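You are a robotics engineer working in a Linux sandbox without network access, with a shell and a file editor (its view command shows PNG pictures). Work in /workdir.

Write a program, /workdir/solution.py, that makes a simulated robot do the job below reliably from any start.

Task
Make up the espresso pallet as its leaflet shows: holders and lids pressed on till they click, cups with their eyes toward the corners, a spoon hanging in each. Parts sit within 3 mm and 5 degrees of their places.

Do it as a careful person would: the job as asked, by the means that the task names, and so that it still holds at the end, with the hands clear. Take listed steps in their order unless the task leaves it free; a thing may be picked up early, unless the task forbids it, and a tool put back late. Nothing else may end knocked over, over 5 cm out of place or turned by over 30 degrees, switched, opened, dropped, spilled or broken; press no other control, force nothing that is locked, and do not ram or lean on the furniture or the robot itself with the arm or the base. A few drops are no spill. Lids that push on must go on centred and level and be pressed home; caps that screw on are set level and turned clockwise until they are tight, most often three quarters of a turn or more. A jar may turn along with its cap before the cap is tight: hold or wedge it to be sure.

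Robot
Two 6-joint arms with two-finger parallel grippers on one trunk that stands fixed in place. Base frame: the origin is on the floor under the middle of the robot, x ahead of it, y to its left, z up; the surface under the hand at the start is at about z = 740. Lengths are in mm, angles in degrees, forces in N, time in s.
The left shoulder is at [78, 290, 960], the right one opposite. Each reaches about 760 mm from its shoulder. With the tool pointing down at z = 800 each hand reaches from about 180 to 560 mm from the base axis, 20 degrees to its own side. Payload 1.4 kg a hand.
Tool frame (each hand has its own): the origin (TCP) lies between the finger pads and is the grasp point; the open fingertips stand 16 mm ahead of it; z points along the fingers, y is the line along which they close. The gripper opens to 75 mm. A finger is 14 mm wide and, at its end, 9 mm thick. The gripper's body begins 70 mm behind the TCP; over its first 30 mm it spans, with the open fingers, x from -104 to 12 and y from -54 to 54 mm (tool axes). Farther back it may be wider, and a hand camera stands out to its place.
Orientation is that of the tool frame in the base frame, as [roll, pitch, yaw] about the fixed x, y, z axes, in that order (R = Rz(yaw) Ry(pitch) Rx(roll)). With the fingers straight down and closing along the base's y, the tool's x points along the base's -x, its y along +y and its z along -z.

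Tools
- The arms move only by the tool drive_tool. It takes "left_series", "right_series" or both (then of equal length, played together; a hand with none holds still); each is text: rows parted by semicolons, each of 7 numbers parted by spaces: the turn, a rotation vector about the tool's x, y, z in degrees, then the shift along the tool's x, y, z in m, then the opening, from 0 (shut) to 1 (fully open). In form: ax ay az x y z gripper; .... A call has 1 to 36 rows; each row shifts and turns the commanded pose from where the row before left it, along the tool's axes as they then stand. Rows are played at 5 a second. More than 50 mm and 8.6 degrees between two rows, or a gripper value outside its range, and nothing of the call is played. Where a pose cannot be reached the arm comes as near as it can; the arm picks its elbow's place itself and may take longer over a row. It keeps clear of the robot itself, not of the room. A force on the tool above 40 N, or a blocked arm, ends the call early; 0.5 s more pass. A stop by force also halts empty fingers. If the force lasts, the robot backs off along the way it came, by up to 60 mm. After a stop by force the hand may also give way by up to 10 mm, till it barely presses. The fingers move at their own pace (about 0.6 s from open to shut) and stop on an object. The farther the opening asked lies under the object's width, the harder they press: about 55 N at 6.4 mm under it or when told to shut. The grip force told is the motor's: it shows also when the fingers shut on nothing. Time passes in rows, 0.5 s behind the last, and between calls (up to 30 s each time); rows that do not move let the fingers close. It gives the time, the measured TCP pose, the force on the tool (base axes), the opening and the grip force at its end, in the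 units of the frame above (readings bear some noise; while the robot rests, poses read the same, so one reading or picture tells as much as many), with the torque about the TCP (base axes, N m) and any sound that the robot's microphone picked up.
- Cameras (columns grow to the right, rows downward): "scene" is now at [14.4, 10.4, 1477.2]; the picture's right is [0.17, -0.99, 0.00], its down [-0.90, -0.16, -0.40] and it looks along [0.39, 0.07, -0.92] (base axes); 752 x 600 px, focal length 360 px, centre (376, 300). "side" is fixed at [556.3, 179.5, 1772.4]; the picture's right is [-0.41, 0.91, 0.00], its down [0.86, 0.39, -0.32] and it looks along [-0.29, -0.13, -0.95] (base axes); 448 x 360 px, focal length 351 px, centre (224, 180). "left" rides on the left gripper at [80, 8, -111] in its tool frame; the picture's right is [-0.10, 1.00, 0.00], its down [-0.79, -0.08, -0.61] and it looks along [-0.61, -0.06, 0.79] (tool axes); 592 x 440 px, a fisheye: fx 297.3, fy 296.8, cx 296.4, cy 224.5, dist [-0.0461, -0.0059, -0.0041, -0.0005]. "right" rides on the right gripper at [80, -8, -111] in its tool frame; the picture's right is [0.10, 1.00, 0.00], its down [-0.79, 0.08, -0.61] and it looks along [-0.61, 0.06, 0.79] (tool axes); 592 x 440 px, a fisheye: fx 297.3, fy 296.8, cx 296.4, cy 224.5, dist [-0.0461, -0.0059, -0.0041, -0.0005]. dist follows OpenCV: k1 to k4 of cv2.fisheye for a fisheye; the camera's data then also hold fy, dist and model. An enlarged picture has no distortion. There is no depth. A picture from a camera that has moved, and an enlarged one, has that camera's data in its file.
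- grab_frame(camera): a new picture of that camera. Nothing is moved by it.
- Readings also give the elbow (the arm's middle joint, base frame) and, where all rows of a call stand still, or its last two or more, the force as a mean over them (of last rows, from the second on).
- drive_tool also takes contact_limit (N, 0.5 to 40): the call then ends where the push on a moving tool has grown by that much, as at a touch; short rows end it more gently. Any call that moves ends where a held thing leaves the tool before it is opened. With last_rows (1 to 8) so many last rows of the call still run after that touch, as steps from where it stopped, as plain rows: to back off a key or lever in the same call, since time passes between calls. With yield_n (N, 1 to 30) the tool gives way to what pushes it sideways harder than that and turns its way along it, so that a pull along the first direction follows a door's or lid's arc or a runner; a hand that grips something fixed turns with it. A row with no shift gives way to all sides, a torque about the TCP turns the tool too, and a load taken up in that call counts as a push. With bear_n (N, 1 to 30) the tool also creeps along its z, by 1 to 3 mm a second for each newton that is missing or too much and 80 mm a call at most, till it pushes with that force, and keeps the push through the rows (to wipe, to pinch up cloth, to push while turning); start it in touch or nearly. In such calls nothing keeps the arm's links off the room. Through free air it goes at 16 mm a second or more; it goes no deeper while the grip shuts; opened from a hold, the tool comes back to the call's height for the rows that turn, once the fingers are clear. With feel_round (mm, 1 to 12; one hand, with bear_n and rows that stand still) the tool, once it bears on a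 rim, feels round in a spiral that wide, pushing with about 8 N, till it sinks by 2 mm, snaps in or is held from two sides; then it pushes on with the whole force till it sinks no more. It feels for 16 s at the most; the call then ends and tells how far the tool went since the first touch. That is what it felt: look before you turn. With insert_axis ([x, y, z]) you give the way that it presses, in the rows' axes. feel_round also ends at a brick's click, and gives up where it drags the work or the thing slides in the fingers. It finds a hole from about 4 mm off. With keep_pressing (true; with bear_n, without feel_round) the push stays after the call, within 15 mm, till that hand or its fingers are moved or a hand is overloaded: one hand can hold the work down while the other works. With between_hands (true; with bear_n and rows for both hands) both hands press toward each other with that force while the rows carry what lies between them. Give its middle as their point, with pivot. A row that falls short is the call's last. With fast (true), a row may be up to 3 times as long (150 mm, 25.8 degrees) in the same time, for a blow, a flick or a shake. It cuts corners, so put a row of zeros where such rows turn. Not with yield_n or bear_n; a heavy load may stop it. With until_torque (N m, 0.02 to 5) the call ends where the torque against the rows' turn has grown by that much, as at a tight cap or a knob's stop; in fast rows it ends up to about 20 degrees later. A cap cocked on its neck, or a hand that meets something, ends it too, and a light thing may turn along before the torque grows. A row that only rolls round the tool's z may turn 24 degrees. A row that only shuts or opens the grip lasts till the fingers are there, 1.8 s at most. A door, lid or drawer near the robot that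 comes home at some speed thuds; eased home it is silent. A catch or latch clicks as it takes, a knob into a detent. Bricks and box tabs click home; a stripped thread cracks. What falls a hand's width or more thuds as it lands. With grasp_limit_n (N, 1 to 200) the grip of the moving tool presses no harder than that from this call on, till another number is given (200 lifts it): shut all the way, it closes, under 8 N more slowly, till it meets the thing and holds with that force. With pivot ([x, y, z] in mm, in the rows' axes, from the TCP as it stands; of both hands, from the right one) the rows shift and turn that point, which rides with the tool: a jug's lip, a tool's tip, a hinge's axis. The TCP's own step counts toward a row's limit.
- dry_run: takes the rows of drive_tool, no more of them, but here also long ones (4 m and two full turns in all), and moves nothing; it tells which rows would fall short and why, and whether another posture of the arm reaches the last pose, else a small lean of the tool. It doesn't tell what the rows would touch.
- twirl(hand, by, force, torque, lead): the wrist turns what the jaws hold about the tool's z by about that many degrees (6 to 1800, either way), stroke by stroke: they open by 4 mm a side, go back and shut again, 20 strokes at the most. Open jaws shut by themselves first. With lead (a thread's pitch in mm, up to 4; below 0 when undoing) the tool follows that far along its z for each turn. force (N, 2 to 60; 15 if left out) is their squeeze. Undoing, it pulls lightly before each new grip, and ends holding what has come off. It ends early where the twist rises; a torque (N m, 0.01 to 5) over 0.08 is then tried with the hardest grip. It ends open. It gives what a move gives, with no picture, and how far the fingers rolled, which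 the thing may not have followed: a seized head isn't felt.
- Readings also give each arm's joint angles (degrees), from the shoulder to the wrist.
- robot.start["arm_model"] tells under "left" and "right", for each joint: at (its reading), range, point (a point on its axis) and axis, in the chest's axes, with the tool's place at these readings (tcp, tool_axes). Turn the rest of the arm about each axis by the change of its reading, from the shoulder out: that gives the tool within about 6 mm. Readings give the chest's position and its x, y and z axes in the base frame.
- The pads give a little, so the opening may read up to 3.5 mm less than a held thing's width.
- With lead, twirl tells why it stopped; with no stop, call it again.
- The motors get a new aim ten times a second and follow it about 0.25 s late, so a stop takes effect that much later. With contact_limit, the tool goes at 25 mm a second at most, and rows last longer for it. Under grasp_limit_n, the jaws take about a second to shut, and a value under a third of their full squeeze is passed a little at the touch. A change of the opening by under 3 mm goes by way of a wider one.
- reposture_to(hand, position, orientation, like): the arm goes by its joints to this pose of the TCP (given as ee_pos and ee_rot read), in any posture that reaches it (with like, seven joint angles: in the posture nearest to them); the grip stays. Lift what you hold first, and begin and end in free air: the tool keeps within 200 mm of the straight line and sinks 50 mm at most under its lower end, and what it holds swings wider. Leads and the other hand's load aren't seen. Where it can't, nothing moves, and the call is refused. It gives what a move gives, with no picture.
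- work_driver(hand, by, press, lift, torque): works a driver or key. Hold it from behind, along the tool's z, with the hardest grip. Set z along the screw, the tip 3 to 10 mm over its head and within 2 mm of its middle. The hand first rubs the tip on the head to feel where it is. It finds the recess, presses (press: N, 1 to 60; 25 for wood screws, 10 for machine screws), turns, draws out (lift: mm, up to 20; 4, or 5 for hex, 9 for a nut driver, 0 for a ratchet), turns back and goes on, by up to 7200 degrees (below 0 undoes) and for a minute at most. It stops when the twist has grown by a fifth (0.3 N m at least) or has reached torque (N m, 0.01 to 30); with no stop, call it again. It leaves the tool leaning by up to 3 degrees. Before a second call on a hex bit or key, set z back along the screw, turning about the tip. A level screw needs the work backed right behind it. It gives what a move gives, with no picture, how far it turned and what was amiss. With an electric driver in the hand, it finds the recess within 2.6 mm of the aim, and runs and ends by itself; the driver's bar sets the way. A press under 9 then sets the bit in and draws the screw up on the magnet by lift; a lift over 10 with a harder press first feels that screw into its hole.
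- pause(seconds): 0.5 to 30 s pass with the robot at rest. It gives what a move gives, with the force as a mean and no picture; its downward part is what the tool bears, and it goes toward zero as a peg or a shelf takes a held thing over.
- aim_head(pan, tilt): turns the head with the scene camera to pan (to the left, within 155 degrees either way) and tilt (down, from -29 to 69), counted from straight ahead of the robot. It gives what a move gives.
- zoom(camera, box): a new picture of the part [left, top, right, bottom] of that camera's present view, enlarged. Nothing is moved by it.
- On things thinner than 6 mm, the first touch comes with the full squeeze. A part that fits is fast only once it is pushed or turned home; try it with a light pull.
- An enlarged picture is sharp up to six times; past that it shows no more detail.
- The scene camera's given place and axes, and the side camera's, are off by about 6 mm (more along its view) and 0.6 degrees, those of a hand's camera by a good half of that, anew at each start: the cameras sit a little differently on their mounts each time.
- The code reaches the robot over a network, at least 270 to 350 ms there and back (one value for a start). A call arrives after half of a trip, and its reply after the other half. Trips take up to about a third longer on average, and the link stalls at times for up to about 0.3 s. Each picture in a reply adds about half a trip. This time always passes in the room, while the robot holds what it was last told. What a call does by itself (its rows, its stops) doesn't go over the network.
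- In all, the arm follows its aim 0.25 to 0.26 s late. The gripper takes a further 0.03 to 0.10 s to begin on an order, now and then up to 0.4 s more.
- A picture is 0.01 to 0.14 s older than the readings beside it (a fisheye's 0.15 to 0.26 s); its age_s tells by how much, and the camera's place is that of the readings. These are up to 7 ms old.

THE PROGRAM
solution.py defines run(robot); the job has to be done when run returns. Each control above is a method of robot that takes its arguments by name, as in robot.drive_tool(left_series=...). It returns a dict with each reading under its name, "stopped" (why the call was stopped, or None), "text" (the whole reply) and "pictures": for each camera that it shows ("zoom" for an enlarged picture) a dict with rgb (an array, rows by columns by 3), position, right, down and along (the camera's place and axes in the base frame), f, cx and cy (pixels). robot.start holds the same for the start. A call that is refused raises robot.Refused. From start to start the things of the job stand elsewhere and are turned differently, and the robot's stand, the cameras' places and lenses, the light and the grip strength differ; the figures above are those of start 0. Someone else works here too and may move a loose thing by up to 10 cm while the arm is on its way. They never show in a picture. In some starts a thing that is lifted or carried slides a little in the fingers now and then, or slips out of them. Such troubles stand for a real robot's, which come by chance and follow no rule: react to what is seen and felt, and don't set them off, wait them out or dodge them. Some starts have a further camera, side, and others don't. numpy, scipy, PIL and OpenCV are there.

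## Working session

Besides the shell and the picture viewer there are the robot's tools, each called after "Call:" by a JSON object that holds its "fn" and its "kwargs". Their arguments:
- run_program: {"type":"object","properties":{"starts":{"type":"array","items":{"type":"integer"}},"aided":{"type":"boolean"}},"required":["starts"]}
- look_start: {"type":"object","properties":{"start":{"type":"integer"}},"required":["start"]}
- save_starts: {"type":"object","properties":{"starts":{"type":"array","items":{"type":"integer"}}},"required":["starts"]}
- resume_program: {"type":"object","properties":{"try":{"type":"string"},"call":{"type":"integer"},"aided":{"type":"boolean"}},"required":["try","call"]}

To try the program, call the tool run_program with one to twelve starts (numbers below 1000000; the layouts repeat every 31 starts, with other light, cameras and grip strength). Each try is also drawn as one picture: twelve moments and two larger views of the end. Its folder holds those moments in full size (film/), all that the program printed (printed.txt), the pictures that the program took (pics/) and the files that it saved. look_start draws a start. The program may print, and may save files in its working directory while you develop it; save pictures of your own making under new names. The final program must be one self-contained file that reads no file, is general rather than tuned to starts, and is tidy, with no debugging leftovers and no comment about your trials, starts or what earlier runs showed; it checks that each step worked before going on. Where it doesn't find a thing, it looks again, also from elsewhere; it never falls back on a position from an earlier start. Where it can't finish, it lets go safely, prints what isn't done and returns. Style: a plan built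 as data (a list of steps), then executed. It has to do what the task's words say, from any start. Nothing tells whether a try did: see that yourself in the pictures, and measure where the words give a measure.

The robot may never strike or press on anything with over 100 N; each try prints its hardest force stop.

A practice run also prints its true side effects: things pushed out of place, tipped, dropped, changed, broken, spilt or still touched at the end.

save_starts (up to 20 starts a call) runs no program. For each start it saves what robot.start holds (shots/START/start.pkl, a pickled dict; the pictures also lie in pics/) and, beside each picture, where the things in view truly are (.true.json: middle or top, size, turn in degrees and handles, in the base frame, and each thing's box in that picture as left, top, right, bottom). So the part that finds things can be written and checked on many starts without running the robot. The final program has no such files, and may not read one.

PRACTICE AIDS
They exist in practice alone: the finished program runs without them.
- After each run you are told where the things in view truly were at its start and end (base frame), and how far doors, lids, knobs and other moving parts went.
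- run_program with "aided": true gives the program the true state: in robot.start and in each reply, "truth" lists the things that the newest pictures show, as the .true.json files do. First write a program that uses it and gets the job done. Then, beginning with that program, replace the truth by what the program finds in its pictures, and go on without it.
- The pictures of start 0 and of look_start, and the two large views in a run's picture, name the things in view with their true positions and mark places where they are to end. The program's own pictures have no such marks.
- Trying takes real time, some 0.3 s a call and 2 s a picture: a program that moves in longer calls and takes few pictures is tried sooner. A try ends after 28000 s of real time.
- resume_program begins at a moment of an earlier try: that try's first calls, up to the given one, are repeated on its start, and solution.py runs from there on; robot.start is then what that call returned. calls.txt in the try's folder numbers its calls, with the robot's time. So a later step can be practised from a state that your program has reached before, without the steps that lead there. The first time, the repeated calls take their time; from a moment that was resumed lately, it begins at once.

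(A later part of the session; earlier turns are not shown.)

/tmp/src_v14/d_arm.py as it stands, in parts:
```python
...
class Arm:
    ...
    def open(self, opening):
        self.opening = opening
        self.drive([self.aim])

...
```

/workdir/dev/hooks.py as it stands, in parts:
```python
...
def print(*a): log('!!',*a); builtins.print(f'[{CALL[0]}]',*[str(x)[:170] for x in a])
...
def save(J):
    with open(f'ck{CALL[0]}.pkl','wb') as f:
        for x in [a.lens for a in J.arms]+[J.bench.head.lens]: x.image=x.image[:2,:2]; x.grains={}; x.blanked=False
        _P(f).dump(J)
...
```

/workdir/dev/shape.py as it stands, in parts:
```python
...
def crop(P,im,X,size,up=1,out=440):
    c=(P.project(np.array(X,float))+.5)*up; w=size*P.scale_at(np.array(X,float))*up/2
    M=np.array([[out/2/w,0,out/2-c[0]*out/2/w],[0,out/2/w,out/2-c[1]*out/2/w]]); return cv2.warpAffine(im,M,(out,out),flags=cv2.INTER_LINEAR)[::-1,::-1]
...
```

Call:
{"fn": "run_program", "kwargs": {"starts": [28,29,30]}}

```text
start 28: the program ran to its end; ended at 2052 s after 1115 calls; force stops 0; side effects: none; picture: runs/033_start28/film.png
truly, at the start (base frame, mm): pallet plate middle [414.0, 55.0, 756.0], turned -87.0 degrees; espresso cup middle [379.0, 223.0, 779.0], turned -14.0 degrees; mocha spoon middle [588.0, -77.0, 789.0], turned 177.0 degrees; espresso cup middle [435.0, 331.0, 779.0], turned 159.0 degrees; mocha spoon middle [586.0, -115.0, 789.0], turned 177.0 degrees; espresso cup middle [611.0, 2.0, 779.0], turned 160.0 degrees; mocha spoon middle [583.0, -153.0, 789.0], turned 177.0 degrees; espresso cup middle [472.0, 240.0, 779.0], turned -90.0 degrees; mocha spoon middle [581.0, -191.0, 789.0], turned 177.0 degrees; cup holder middle [340.0, -94.0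, 752.0], turned -83.0 degrees; espresso lid middle [580.0, 366.0, 748.0], turned -83.0 degrees; cup holder middle [350.0, -254.0, 752.0], turned -28.0 degrees; espresso lid middle [642.0, 238.0, 748.0], turned -75.0 degrees; cup holder middle [427.0, -85.0, 752.0], turned 6.0 degrees; espresso lid middle [633.0, 143.0, 748.0], turned -4.0 degrees; cup holder middle [447.0, -226.0, 752.0], turned -93.0 degrees
truly, at the end (base frame, mm): pallet plate middle [413.0, 56.0, 756.0], turned -88.0 degrees; espresso cup middle [460.0, 107.0, 811.0], turned 46.0 degrees; mocha spoon middle [340.0, 125.0, 823.0], turned 139.0 degrees; espresso cup middle [367.0, 4.0, 811.0], turned -132.0 degrees; mocha spoon middle [346.0, -19.0, 823.0], turned -132.0 degrees; espresso cup middle [464.0, 11.0, 811.0], turned -42.0 degrees; mocha spoon middle [481.0, 130.0, 823.0], turned 48.0 degrees; espresso cup middle [363.0, 104.0, 811.0], turned 137.0 degrees; mocha spoon middle [484.0, -8.0, 823.0], turned 137.0 degrees; cup holder middle [454.0, 101.0, 780.0], turned 2.0 degrees; espresso lid middle [372.0, 10.0, 847.0], turned -133.0 degrees; cup holder middle [368.0, 97.0, 780.0], turned 92.0 degrees; espresso lid middle [458.0, 16.0, 847.0], turned -43.0 degrees; cup holder middle [372.0, 11.0, 780.0], turned -177.0 degrees; espresso lid middle [454.0, 102.0, 847.0], turned 47.0 degrees; cup holder middle [458.0, 15.0, 780.0], turned -88.0 degrees
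Seeing to the holder at corner 2, which is not in place.
Seeing to the holder at corner 1, which is not in place.
Seeing to the holder at corner 4, which is not in place.
Seeing to the holder at corner 3, which is not in place.
Seeing to the cup at corner 3, which is not in place.
Seeing to the cup at corner 4, which is not in place.
Seeing to the cup at corner 1, which is not in place.
Seeing to the cup at corner 2, which is not in place.
Seeing to the cup at corner 2, which is not in place.
Seeing to the lid at corner 3, which is not in place.
Seeing to the lid at corner 4, which is not in place.
Seeing to the lid at corner 1, which is not in place.
Seeing to the lid at corner 2, which is not in place.
Seeing to the spoon at corner 3, which is not in place.
Seeing to the spoon at corner 2, which is not in place.
Seeing to the spoon at corner 2, which is not in place.
Seeing to the spoon at corner 1, which is not in place.
Seeing to the spoon at corner 1, which is not in place.
Seeing to the spoon at corner 4, which is not in place.
Seeing to the spoon at corner 3, which is tilted by 5.1 degrees.
Seeing to the spoon at corner 1, which is tilted by 7.0 degrees.
Seeing to the cup at corner 4, which is turned by 2.8 degrees.
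Seeing to the spoon at corner 4, which is turned by 4.3 degrees.
The pallet is made up.

start 29: the program ran to its end; ended at 2104 s after 1172 calls; force stops 0; side effects: none; picture: runs/033_start29/film.png
truly, at the start (base frame, mm): pallet plate middle [315.0, 110.0, 756.0], turned -90.0 degrees; espresso cup middle [240.0, 258.0, 779.0], turned 93.0 degrees; mocha spoon middle [513.0, -59.0, 789.0], turned 170.0 degrees; espresso cup middle [249.0, 349.0, 779.0], turned 173.0 degrees; mocha spoon middle [506.0, -96.0, 789.0], turned 170.0 degrees; espresso cup middle [360.0, 258.0, 779.0], turned 65.0 degrees; mocha spoon middle [499.0, -134.0, 789.0], turned 170.0 degrees; espresso cup middle [346.0, 379.0, 779.0], turned -165.0 degrees; mocha spoon middle [493.0, -171.0, 789.0], turned 170.0 degrees; cup holder middle [324.0, -59.0, 752.0], turned 168.0 degrees; espresso lid middle [525.0, 348.0, 748.0], turned 68.0 degrees; cup holder middle [368.0, -142.0, 752.0], turned 11.0 degrees; espresso lid middle [548.0, 246.0, 748.0], turned 34.0 degrees; cup holder middle [405.0, -32.0, 752.0], turned -4.0 degrees; espresso lid middle [472.0, 146.0, 748.0], turned -11.0 degrees; cup holder middle [267.0, -187.0, 752.0], turned 60.0 degrees
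truly, at the end (base frame, mm): pallet plate middle [315.0, 110.0, 756.0], turned -90.0 degrees; espresso cup middle [363.0, 62.0, 811.0], turned -44.0 degrees; mocha spoon middle [246.0, 180.0, 823.0], turned 135.0 degrees; espresso cup middle [266.0, 61.0, 811.0], turned -134.0 degrees; mocha spoon middle [244.0, 39.0, 823.0], turned -137.0 degrees; espresso cup middle [365.0, 160.0, 811.0], turned 46.0 degrees; mocha spoon middle [386.0, 182.0, 823.0], turned 46.0 degrees; espresso cup middle [267.0, 159.0, 811.0], turned 135.0 degrees; mocha spoon middle [383.0, 43.0, 823.0], turned 131.0 degrees; cup holder middle [359.0, 153.0, 780.0], turned 90.0 degrees; espresso lid middle [273.0, 153.0, 847.0], turned 135.0 degrees; cup holder middle [272.0, 67.0, 780.0], turned -90.0 degrees; espresso lid middle [272.0, 66.0, 847.0], turned -134.0 degrees; cup holder middle [358.0, 67.0, 780.0], turned 0.0 degrees; espresso lid middle [359.0, 154.0, 847.0], turned 46.0 degrees; cup holder middle [273.0, 153.0, 780.0], turned 90.0 degrees
Seeing to the holder at corner 2, which is not in place.
Seeing to the holder at corner 1, which is not in place.
Seeing to the holder at corner 4, which is not in place.
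Seeing to the holder at corner 3, which is not in place.
Seeing to the cup at corner 3, which is not in place.
Seeing to the cup at corner 4, which is not in place.
Seeing to the cup at corner 1, which is not in place.
Seeing to the cup at corner 2, which is not in place.
Seeing to the lid at corner 3, which is not in place.
Seeing to the lid at corner 4, which is not in place.
Seeing to the lid at corner 1, which is not in place.
Seeing to the lid at corner 2, which is not in place.
Seeing to the spoon at corner 2, which is not in place.
Seeing to the spoon at corner 2, which is not in place.
Seeing to the spoon at corner 1, which is not in place.
Seeing to the spoon at corner 1, which is not in place.
Seeing to the spoon at corner 3, which is not in place.
Trouble with the spoon at corner 3: the left arm was stopped: out of reach.
Seeing to the spoon at corner 4, which is not in place.
Seeing to the spoon at corner 2, which is tilted by 5.7 degrees.
Seeing to the spoon at corner 2, which is tilted by 5.2 degrees.
Seeing to the spoon at corner 1, which is turned by 4.1 degrees.
Seeing to the spoon at corner 3, which is turned by 4.2 degrees.
Seeing to the spoon at corner 3, which is tilted by 4.3 degrees.
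Seeing to the spoon at corner 3, which is turned by 9.2 degrees.
Seeing to the cup at corner 4, which is turned by 5.9 degrees.
Seeing to the spoon at corner 3, which is tilted by 4.9 degrees.
The pallet is made up.

start 30: the program ran to its end; ended at 1776 s after 969 calls; force stops 0; side effects: none; picture: runs/033_start30/film.png
truly, at the start (base frame, mm): pallet plate middle [295.0, 66.0, 756.0], turned -89.0 degrees; espresso cup middle [318.0, 331.0, 779.0], turned -103.0 degrees; mocha spoon middle [496.0, -111.0, 789.0], turned 175.0 degrees; espresso cup middle [228.0, 321.0, 779.0], turned 26.0 degrees; mocha spoon middle [493.0, -149.0, 789.0], turned 175.0 degrees; espresso cup middle [362.0, 200.0, 779.0], turned -168.0 degrees; mocha spoon middle [489.0, -187.0, 789.0], turned 175.0 degrees; espresso cup middle [585.0, 340.0, 779.0], turned 102.0 degrees; mocha spoon middle [486.0, -224.0, 789.0], turned 175.0 degrees; cup holder middle [382.0, -259.0, 752.0], turned 80.0 degrees; espresso lid middle [439.0, 327.0, 748.0], turned -62.0 degrees; cup holder middle [254.0, -209.0, 752.0], turned -2.0 degrees; espresso lid middle [562.0, 168.0, 748.0], turned 34.0 degrees; cup holder middle [219.0, -75.0, 752.0], turned 62.0 degrees; espresso lid middle [451.0, 146.0, 748.0], turned -174.0 degrees; cup holder middle [394.0, -116.0, 752.0], turned -130.0 degrees
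truly, at the end (base frame, mm): pallet plate middle [296.0, 65.0, 756.0], turned -89.0 degrees; espresso cup middle [245.0, 114.0, 811.0], turned 135.0 degrees; mocha spoon middle [227.0, -6.0, 823.0], turned -136.0 degrees; espresso cup middle [344.0, 17.0, 811.0], turned -43.0 degrees; mocha spoon middle [367.0, -4.0, 823.0], turned -43.0 degrees; espresso cup middle [248.0, 15.0, 811.0], turned -136.0 degrees; mocha spoon middle [224.0, 135.0, 823.0], turned 134.0 degrees; espresso cup middle [345.0, 115.0, 811.0], turned 47.0 degrees; mocha spoon middle [363.0, 135.0, 823.0], turned -137.0 degrees; cup holder middle [339.0, 23.0, 780.0], turned 91.0 degrees; espresso lid middle [251.0, 108.0, 847.0], turned 135.0 degrees; cup holder middle [253.0, 22.0, 780.0], turned 0.0 degrees; espresso lid middle [339.0, 109.0, 847.0], turned 46.0 degrees; cup holder middle [252.0, 108.0, 780.0], turned 91.0 degrees; espresso lid middle [254.0, 21.0, 847.0], turned -136.0 degrees; cup holder middle [338.0, 109.0, 780.0], turned 1.0 degrees
Seeing to the holder at corner 2, which is not in place.
Seeing to the holder at corner 1, which is not in place.
Seeing to the holder at corner 4, which is not in place.
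Seeing to the holder at corner 3, which is not in place.
Seeing to the cup at corner 3, which is not in place.
Seeing to the cup at corner 4, which is not in place.
Seeing to the cup at corner 1, which is not in place.
Seeing to the cup at corner 2, which is not in place.
Seeing to the lid at corner 3, which is not in place.
Seeing to the lid at corner 4, which is not in place.
Seeing to the lid at corner 1, which is not in place.
Seeing to the lid at corner 2, which is not in place.
Seeing to the spoon at corner 1, which is not in place.
Seeing to the spoon at corner 3, which is not in place.
Seeing to the spoon at corner 2, which is not in place.
Seeing to the spoon at corner 4, which is not in place.
Seeing to the spoon at corner 1, which is tilted by 6.8 degrees.
Seeing to the spoon at corner 1, which is tilted by 5.8 degrees.
Seeing to the spoon at corner 3, which is tilted by 5.7 degrees.
Seeing to the spoon at corner 2, which is tilted by 4.2 degrees.
Seeing to the spoon at corner 4, which is turned by 4.2 degrees.
Seeing to the spoon at corner 4, which is tilted by 5.1 degrees.
The pallet is made up.
```

```bash
cd /workdir; cat > /tmp/v.py <<'E'
import numpy as np,math
D={24:((365,110,-90),[(415,159,45),(317,61,-135),(415,60,-45),(318,160,133)],[(434,178,-139),(297,182,137),(296,40,-135),(433,42,135)],[(409,153,45),(323,67,-135),(324,154,133)],[(408,153,3),(322,153,-179),(322,67,180),(408,67,90)]),
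25:((428,87,-90),[(379,38,-133),(380,137,134),(479,135,45),(478,38,-45)],[(358,159,134),(358,17,-134),(498,154,-131),(498,19,137)],[(385,44,-133),(386,131,135),(472,44,-45)],[(471,44,-91),(385,44,0),(386,130,0),(472,130,89)]),
26:((367,150,-88),[(417,104,-43),(414,199,47),(319,100,-134),(317,198,137)],[(295,218,141),(298,79,-136),(432,219,-137),(436,85,137)],[(323,192,136),(411,110,-43),(325,106,-134)],[(411,109,2),(409,195,2),(325,106,1),(323,192,91)]),
27:((366,72,-87),[(319,20,-131),(416,26,-42),(315,118,138),(414,123,46)],[(293,138,136),(299,-3,-133),(433,143,-133),(439,5,-43)],[(324,26,-129),(321,112,138),(408,117,47)],[(411,31,93),(321,113,3),(407,117,94),(325,27,-178)]),
28:((413,56,-88),[(460,107,46),(367,4,-132),(464,11,-42),(363,104,137)],[(340,125,139),(346,-19,-132),(481,130,48),(484,-8,137)],[(372,10,-133),(458,16,-43),(454,102,47)],[(454,101,2),(368,97,92),(372,11,-177),(458,15,-88)]),
29:((315,110,-90),[(363,62,-44),(266,61,-134),(365,160,46),(267,159,135)],[(246,180,135),(244,39,-137),(386,182,46),(383,43,131)],[(273,153,135),(272,66,-134),(359,154,46)],[(359,153,90),(272,67,-90),(358,67,0),(273,153,90)]),
30:((296,65,-89),[(245,114,135),(344,17,-43),(248,15,-136),(345,115,47)],[(227,-6,-136),(367,-4,-43),(224,135,134),(363,135,-137)],[(251,108,135),(339,109,46),(254,21,-136)],[(339,23,91),(253,22,0),(252,108,91),(338,109,1)])}
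w=lambda a,p:(a+p/2)%p-p/2
for s,(P,*G) in D.items():
    o=[]
    for n,g,r,per,off in zip(('cup','spoon','lid','holder'),G,(69.3,97.9,60.8,60.8),(360,180,360,90),(0,0,0,45)):
        d=[];a=[]
        for x,y,yaw in g:
            b=math.degrees(math.atan2(y-P[1],x-P[0])); c=b-w(b-P[2]-45,90)
            d.append(math.hypot(x-P[0]-r*math.cos(math.radians(c)),y-P[1]-r*math.sin(math.radians(c)))); a.append(abs(w(yaw-c-off,per)))
        o.append(f'{n} {max(d):.1f}mm {max(a):.0f}deg')
    print(s,' | '.join(o))
E
python3 /tmp/v.py; python3 - <<'E'
from PIL import Image
import glob
R=[('032',s) for s in (24,25,26,27)]+[('033',s) for s in (28,29,30)]
M=Image.new('RGB',(1600,1600))
for i,(r,s) in enumerate(R):
    f=sorted(glob.glob(f'/workdir/runs/{r}_start{s}/pics/*_zoom.png'),key=lambda p:int(p.split('/')[-1].split('_')[0]))
    fl=sorted(glob.glob(f'/workdir/runs/{r}_start{s}/film/*'))
    print(s,len(f),f[-1].split('/')[-1],[x.split('/')[-1] for x in fl[-4:]])
E
cmp solution.py runs/033_start30/solution.py && cmp solution.py runs/032_start24/solution.py && echo same
```

```text
24 cup 2.2mm 2deg | spoon 3.0mm 4deg | lid 2.2mm 2deg | holder 0.0mm 3deg
25 cup 2.2mm 2deg | spoon 2.9mm 4deg | lid 1.4mm 2deg | holder 1.0mm 1deg
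26 cup 1.7mm 1deg | spoon 3.1mm 4deg | lid 1.5mm 1deg | holder 0.8mm 1deg
27 cup 1.7mm 2deg | spoon 2.7mm 2deg | lid 1.5mm 3deg | holder 0.4mm 1deg
28 cup 2.3mm 1deg | spoon 3.4mm 2deg | lid 1.6mm 0deg | holder 0.7mm 1deg
29 cup 1.4mm 1deg | spoon 3.3mm 4deg | lid 1.4mm 1deg | holder 1.0mm 0deg
30 cup 1.9mm 2deg | spoon 2.5mm 3deg | lid 1.5mm 2deg | holder 1.1mm 1deg
24 442 1103_zoom.png ['08_1136s.png', '09_1279s.png', '10_1726s.png', '11_1884s.png']
25 477 1160_zoom.png ['08_1185s.png', '09_1414s.png', '10_1804s.png', '11_1919s.png']
26 390 978_zoom.png ['08_934s.png', '09_1131s.png', '10_1382s.png', '11_1634s.png']
27 624 1453_zoom.png ['08_1648s.png', '09_1870s.png', '10_2185s.png', '11_2503s.png']
28 463 1164_zoom.png ['08_1189s.png', '09_1467s.png', '10_1881s.png', '11_2052s.png']
29 525 1224_zoom.png ['08_1418s.png', '09_1708s.png', '10_1895s.png', '11_2104s.png']
30 430 1021_zoom.png ['08_1053s.png', '09_1316s.png', '10_1540s.png', '11_1776s.png']
same
```

View /workdir/runs/032_start24/film.png

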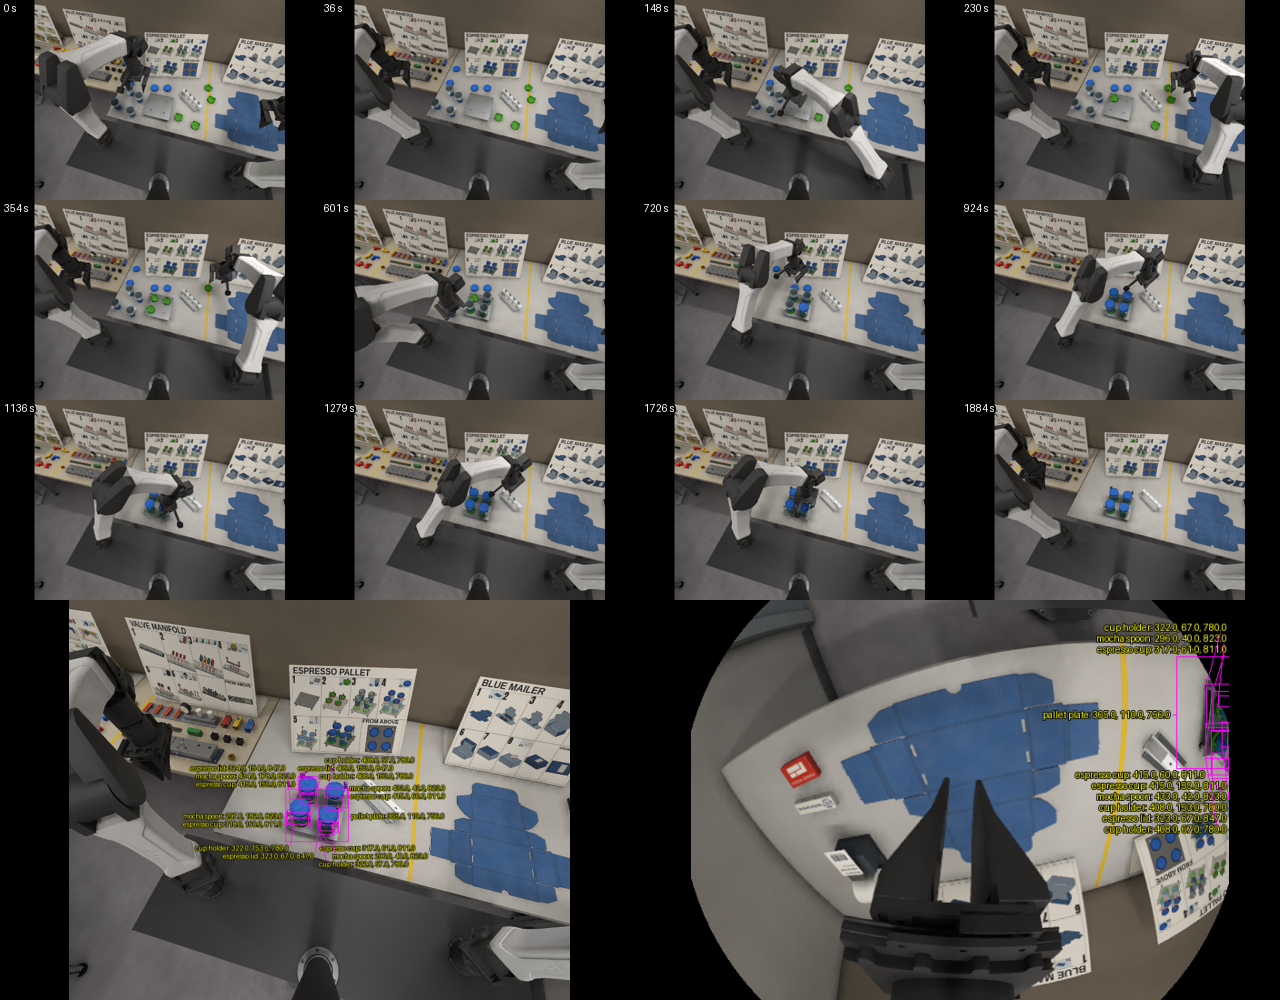

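```bash
cd /workdir; cat >> /tmp/v.py <<'E'
print()
R={1:[],-1:[]}
for s,(P,cups,sp,lids,hs) in D.items():
    H=np.array(hs,float)[:,:2]; C=H.mean(0); yaw=P[2]+np.mean([w(math.degrees(math.atan2(*(h-C)[::-1]))-P[2]-45,90) for h in H])
    o=[]
    for x,y,t in sp:
        b=math.degrees(math.atan2(y-C[1],x-C[0])); c=b-w(b-yaw-45,90); u=np.array([math.cos(math.radians(c)),math.sin(math.radians(c))]); v=np.array([x,y])-C
        f=1 if abs(w(t-c,360))<90 else -1; R[f].append(v@u-97.9); o.append((f,round(v@u-97.9,1),round(u[0]*v[1]-u[1]*v[0],1)))
    print(s,[(f,float(a),float(b)) for f,a,b in o])
print({f:(round(np.mean(r),2),round(np.std(r),2),len(r)) for f,r in R.items()})
E
python3 /tmp/v.py | tail -9; python3 - <<'E'
from PIL import Image,ImageDraw
import glob
R=[('032',s) for s in (24,25,26,27)]+[('033',s) for s in (28,29,30)]
M=Image.new('RGB',(7*230,3*230))
for i,(r,s) in enumerate(R):
    f=sorted(glob.glob(f'/workdir/runs/{r}_start{s}/pics/*_zoom.png'),key=lambda p:int(p.split('/')[-1].split('_')[0]))
    for j,p in enumerate((f[-3],f[-1])): M.paste(Image.open(p).resize((230,230)),(230*i,230*j))
    M.paste(Image.open(sorted(glob.glob(f'/workdir/runs/{r}_start{s}/film/*'))[-1]).crop((150,80,570,500)).resize((230,230)),(230*i,460))
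    ImageDraw.Draw(M).text((230*i+4,4),str(s),fill='red')
M.save('/tmp/ends.png')
E
```

```text
24 [(-1, -1.0, -0.7), (1, 1.1, -2.8), (1, 0.4, 0.7), (-1, -1.7, -0.0)]
25 [(1, 2.9, -0.5), (1, 1.4, 0.2), (-1, -1.4, -1.2), (-1, -0.7, 1.6)]
26 [(1, 0.8, 0.3), (1, 1.5, -1.1), (-1, -3.5, -0.3), (-1, -2.8, -0.3)]
27 [(1, 0.5, 0.4), (1, 2.7, 1.0), (-1, -0.3, -1.7), (1, 1.2, -0.4)]
28 [(1, 2.5, -1.8), (1, 2.7, 1.0), (1, 2.6, -0.4), (-1, -2.3, 0.5)]
29 [(1, 0.7, 0.2), (1, 2.9, 0.2), (1, 2.9, 1.6), (-1, -2.8, 0.9)]
30 [(1, 1.1, 1.0), (1, 1.8, 0.3), (1, 1.8, 0.3), (-1, -1.0, 0.3)]
{1: (np.float64(1.74), np.float64(0.86), 18), -1: (np.float64(-1.75), np.float64(0.99), 10)}
```

View /tmp/ends.png

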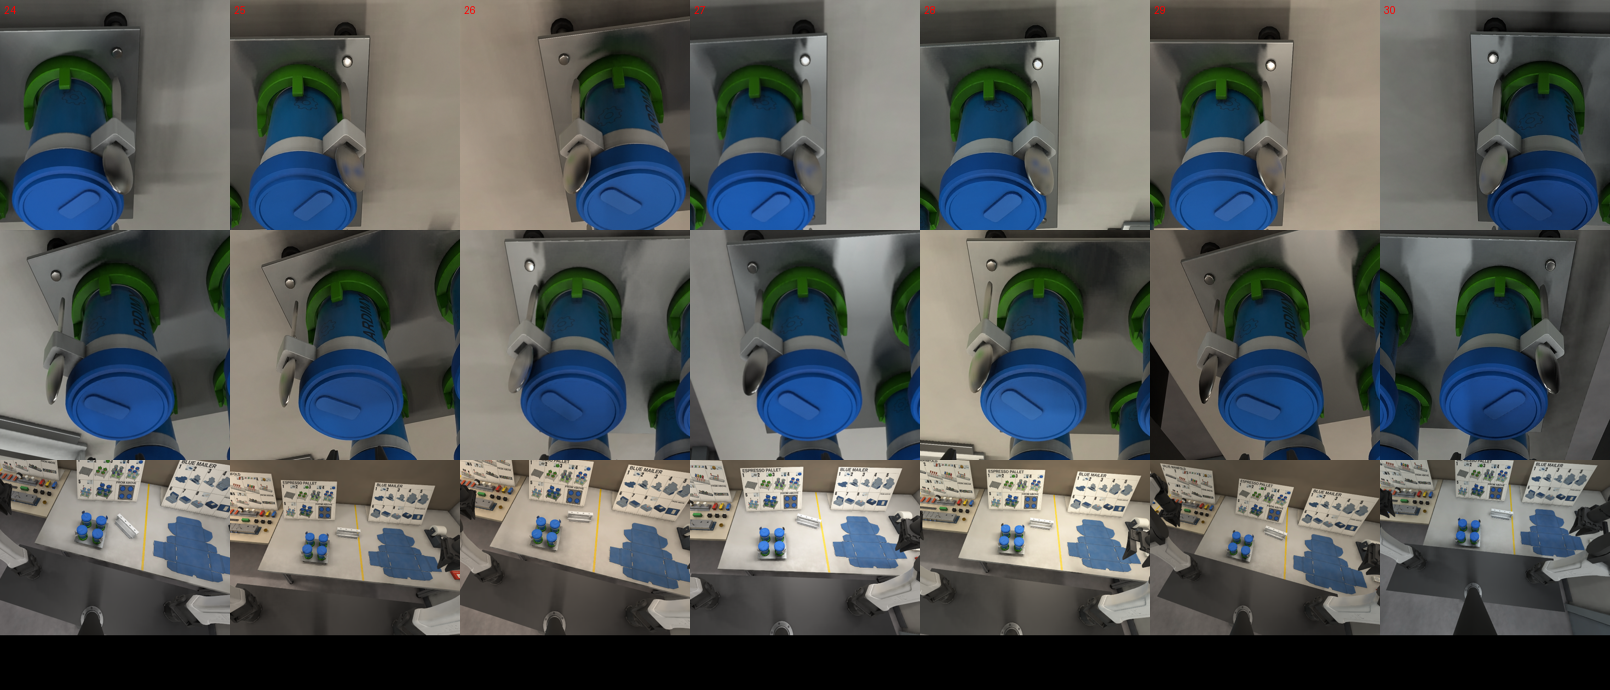

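```bash
cd /workdir; for s in 52 22 23; do echo == $s; cut -c1-150 runs/028_start$s/printed.txt | head -8; grep -c SLID runs/028_start$s/log.txt; done; cmp solution.py runs/033_start30/solution.py && echo unchanged
```

```text
== 52
[649] Trouble with the spoon at corner 1: the spoon does not come out of the cup.
[1009] The pallet is made up.
4
== 22
[1191] The pallet is made up.
4
== 23
[124] Trouble with the holder at corner 1: the holder is not where it was.
[195] Trouble with the holder at corner 3: no holder can be brought there.
[199] Trouble with the holder at corner 3: no holder can be brought there.
[202] Trouble with the holder at corner 3: no holder can be brought there.
[205] Stopped: the holder at corner 3 could not be placed.
[207] Not done: the holder at corner 3 is not in place; the cup at corner 1 is not in place; the cup at corner 2 is not in place; the cup at corner 3 
0
unchanged
```

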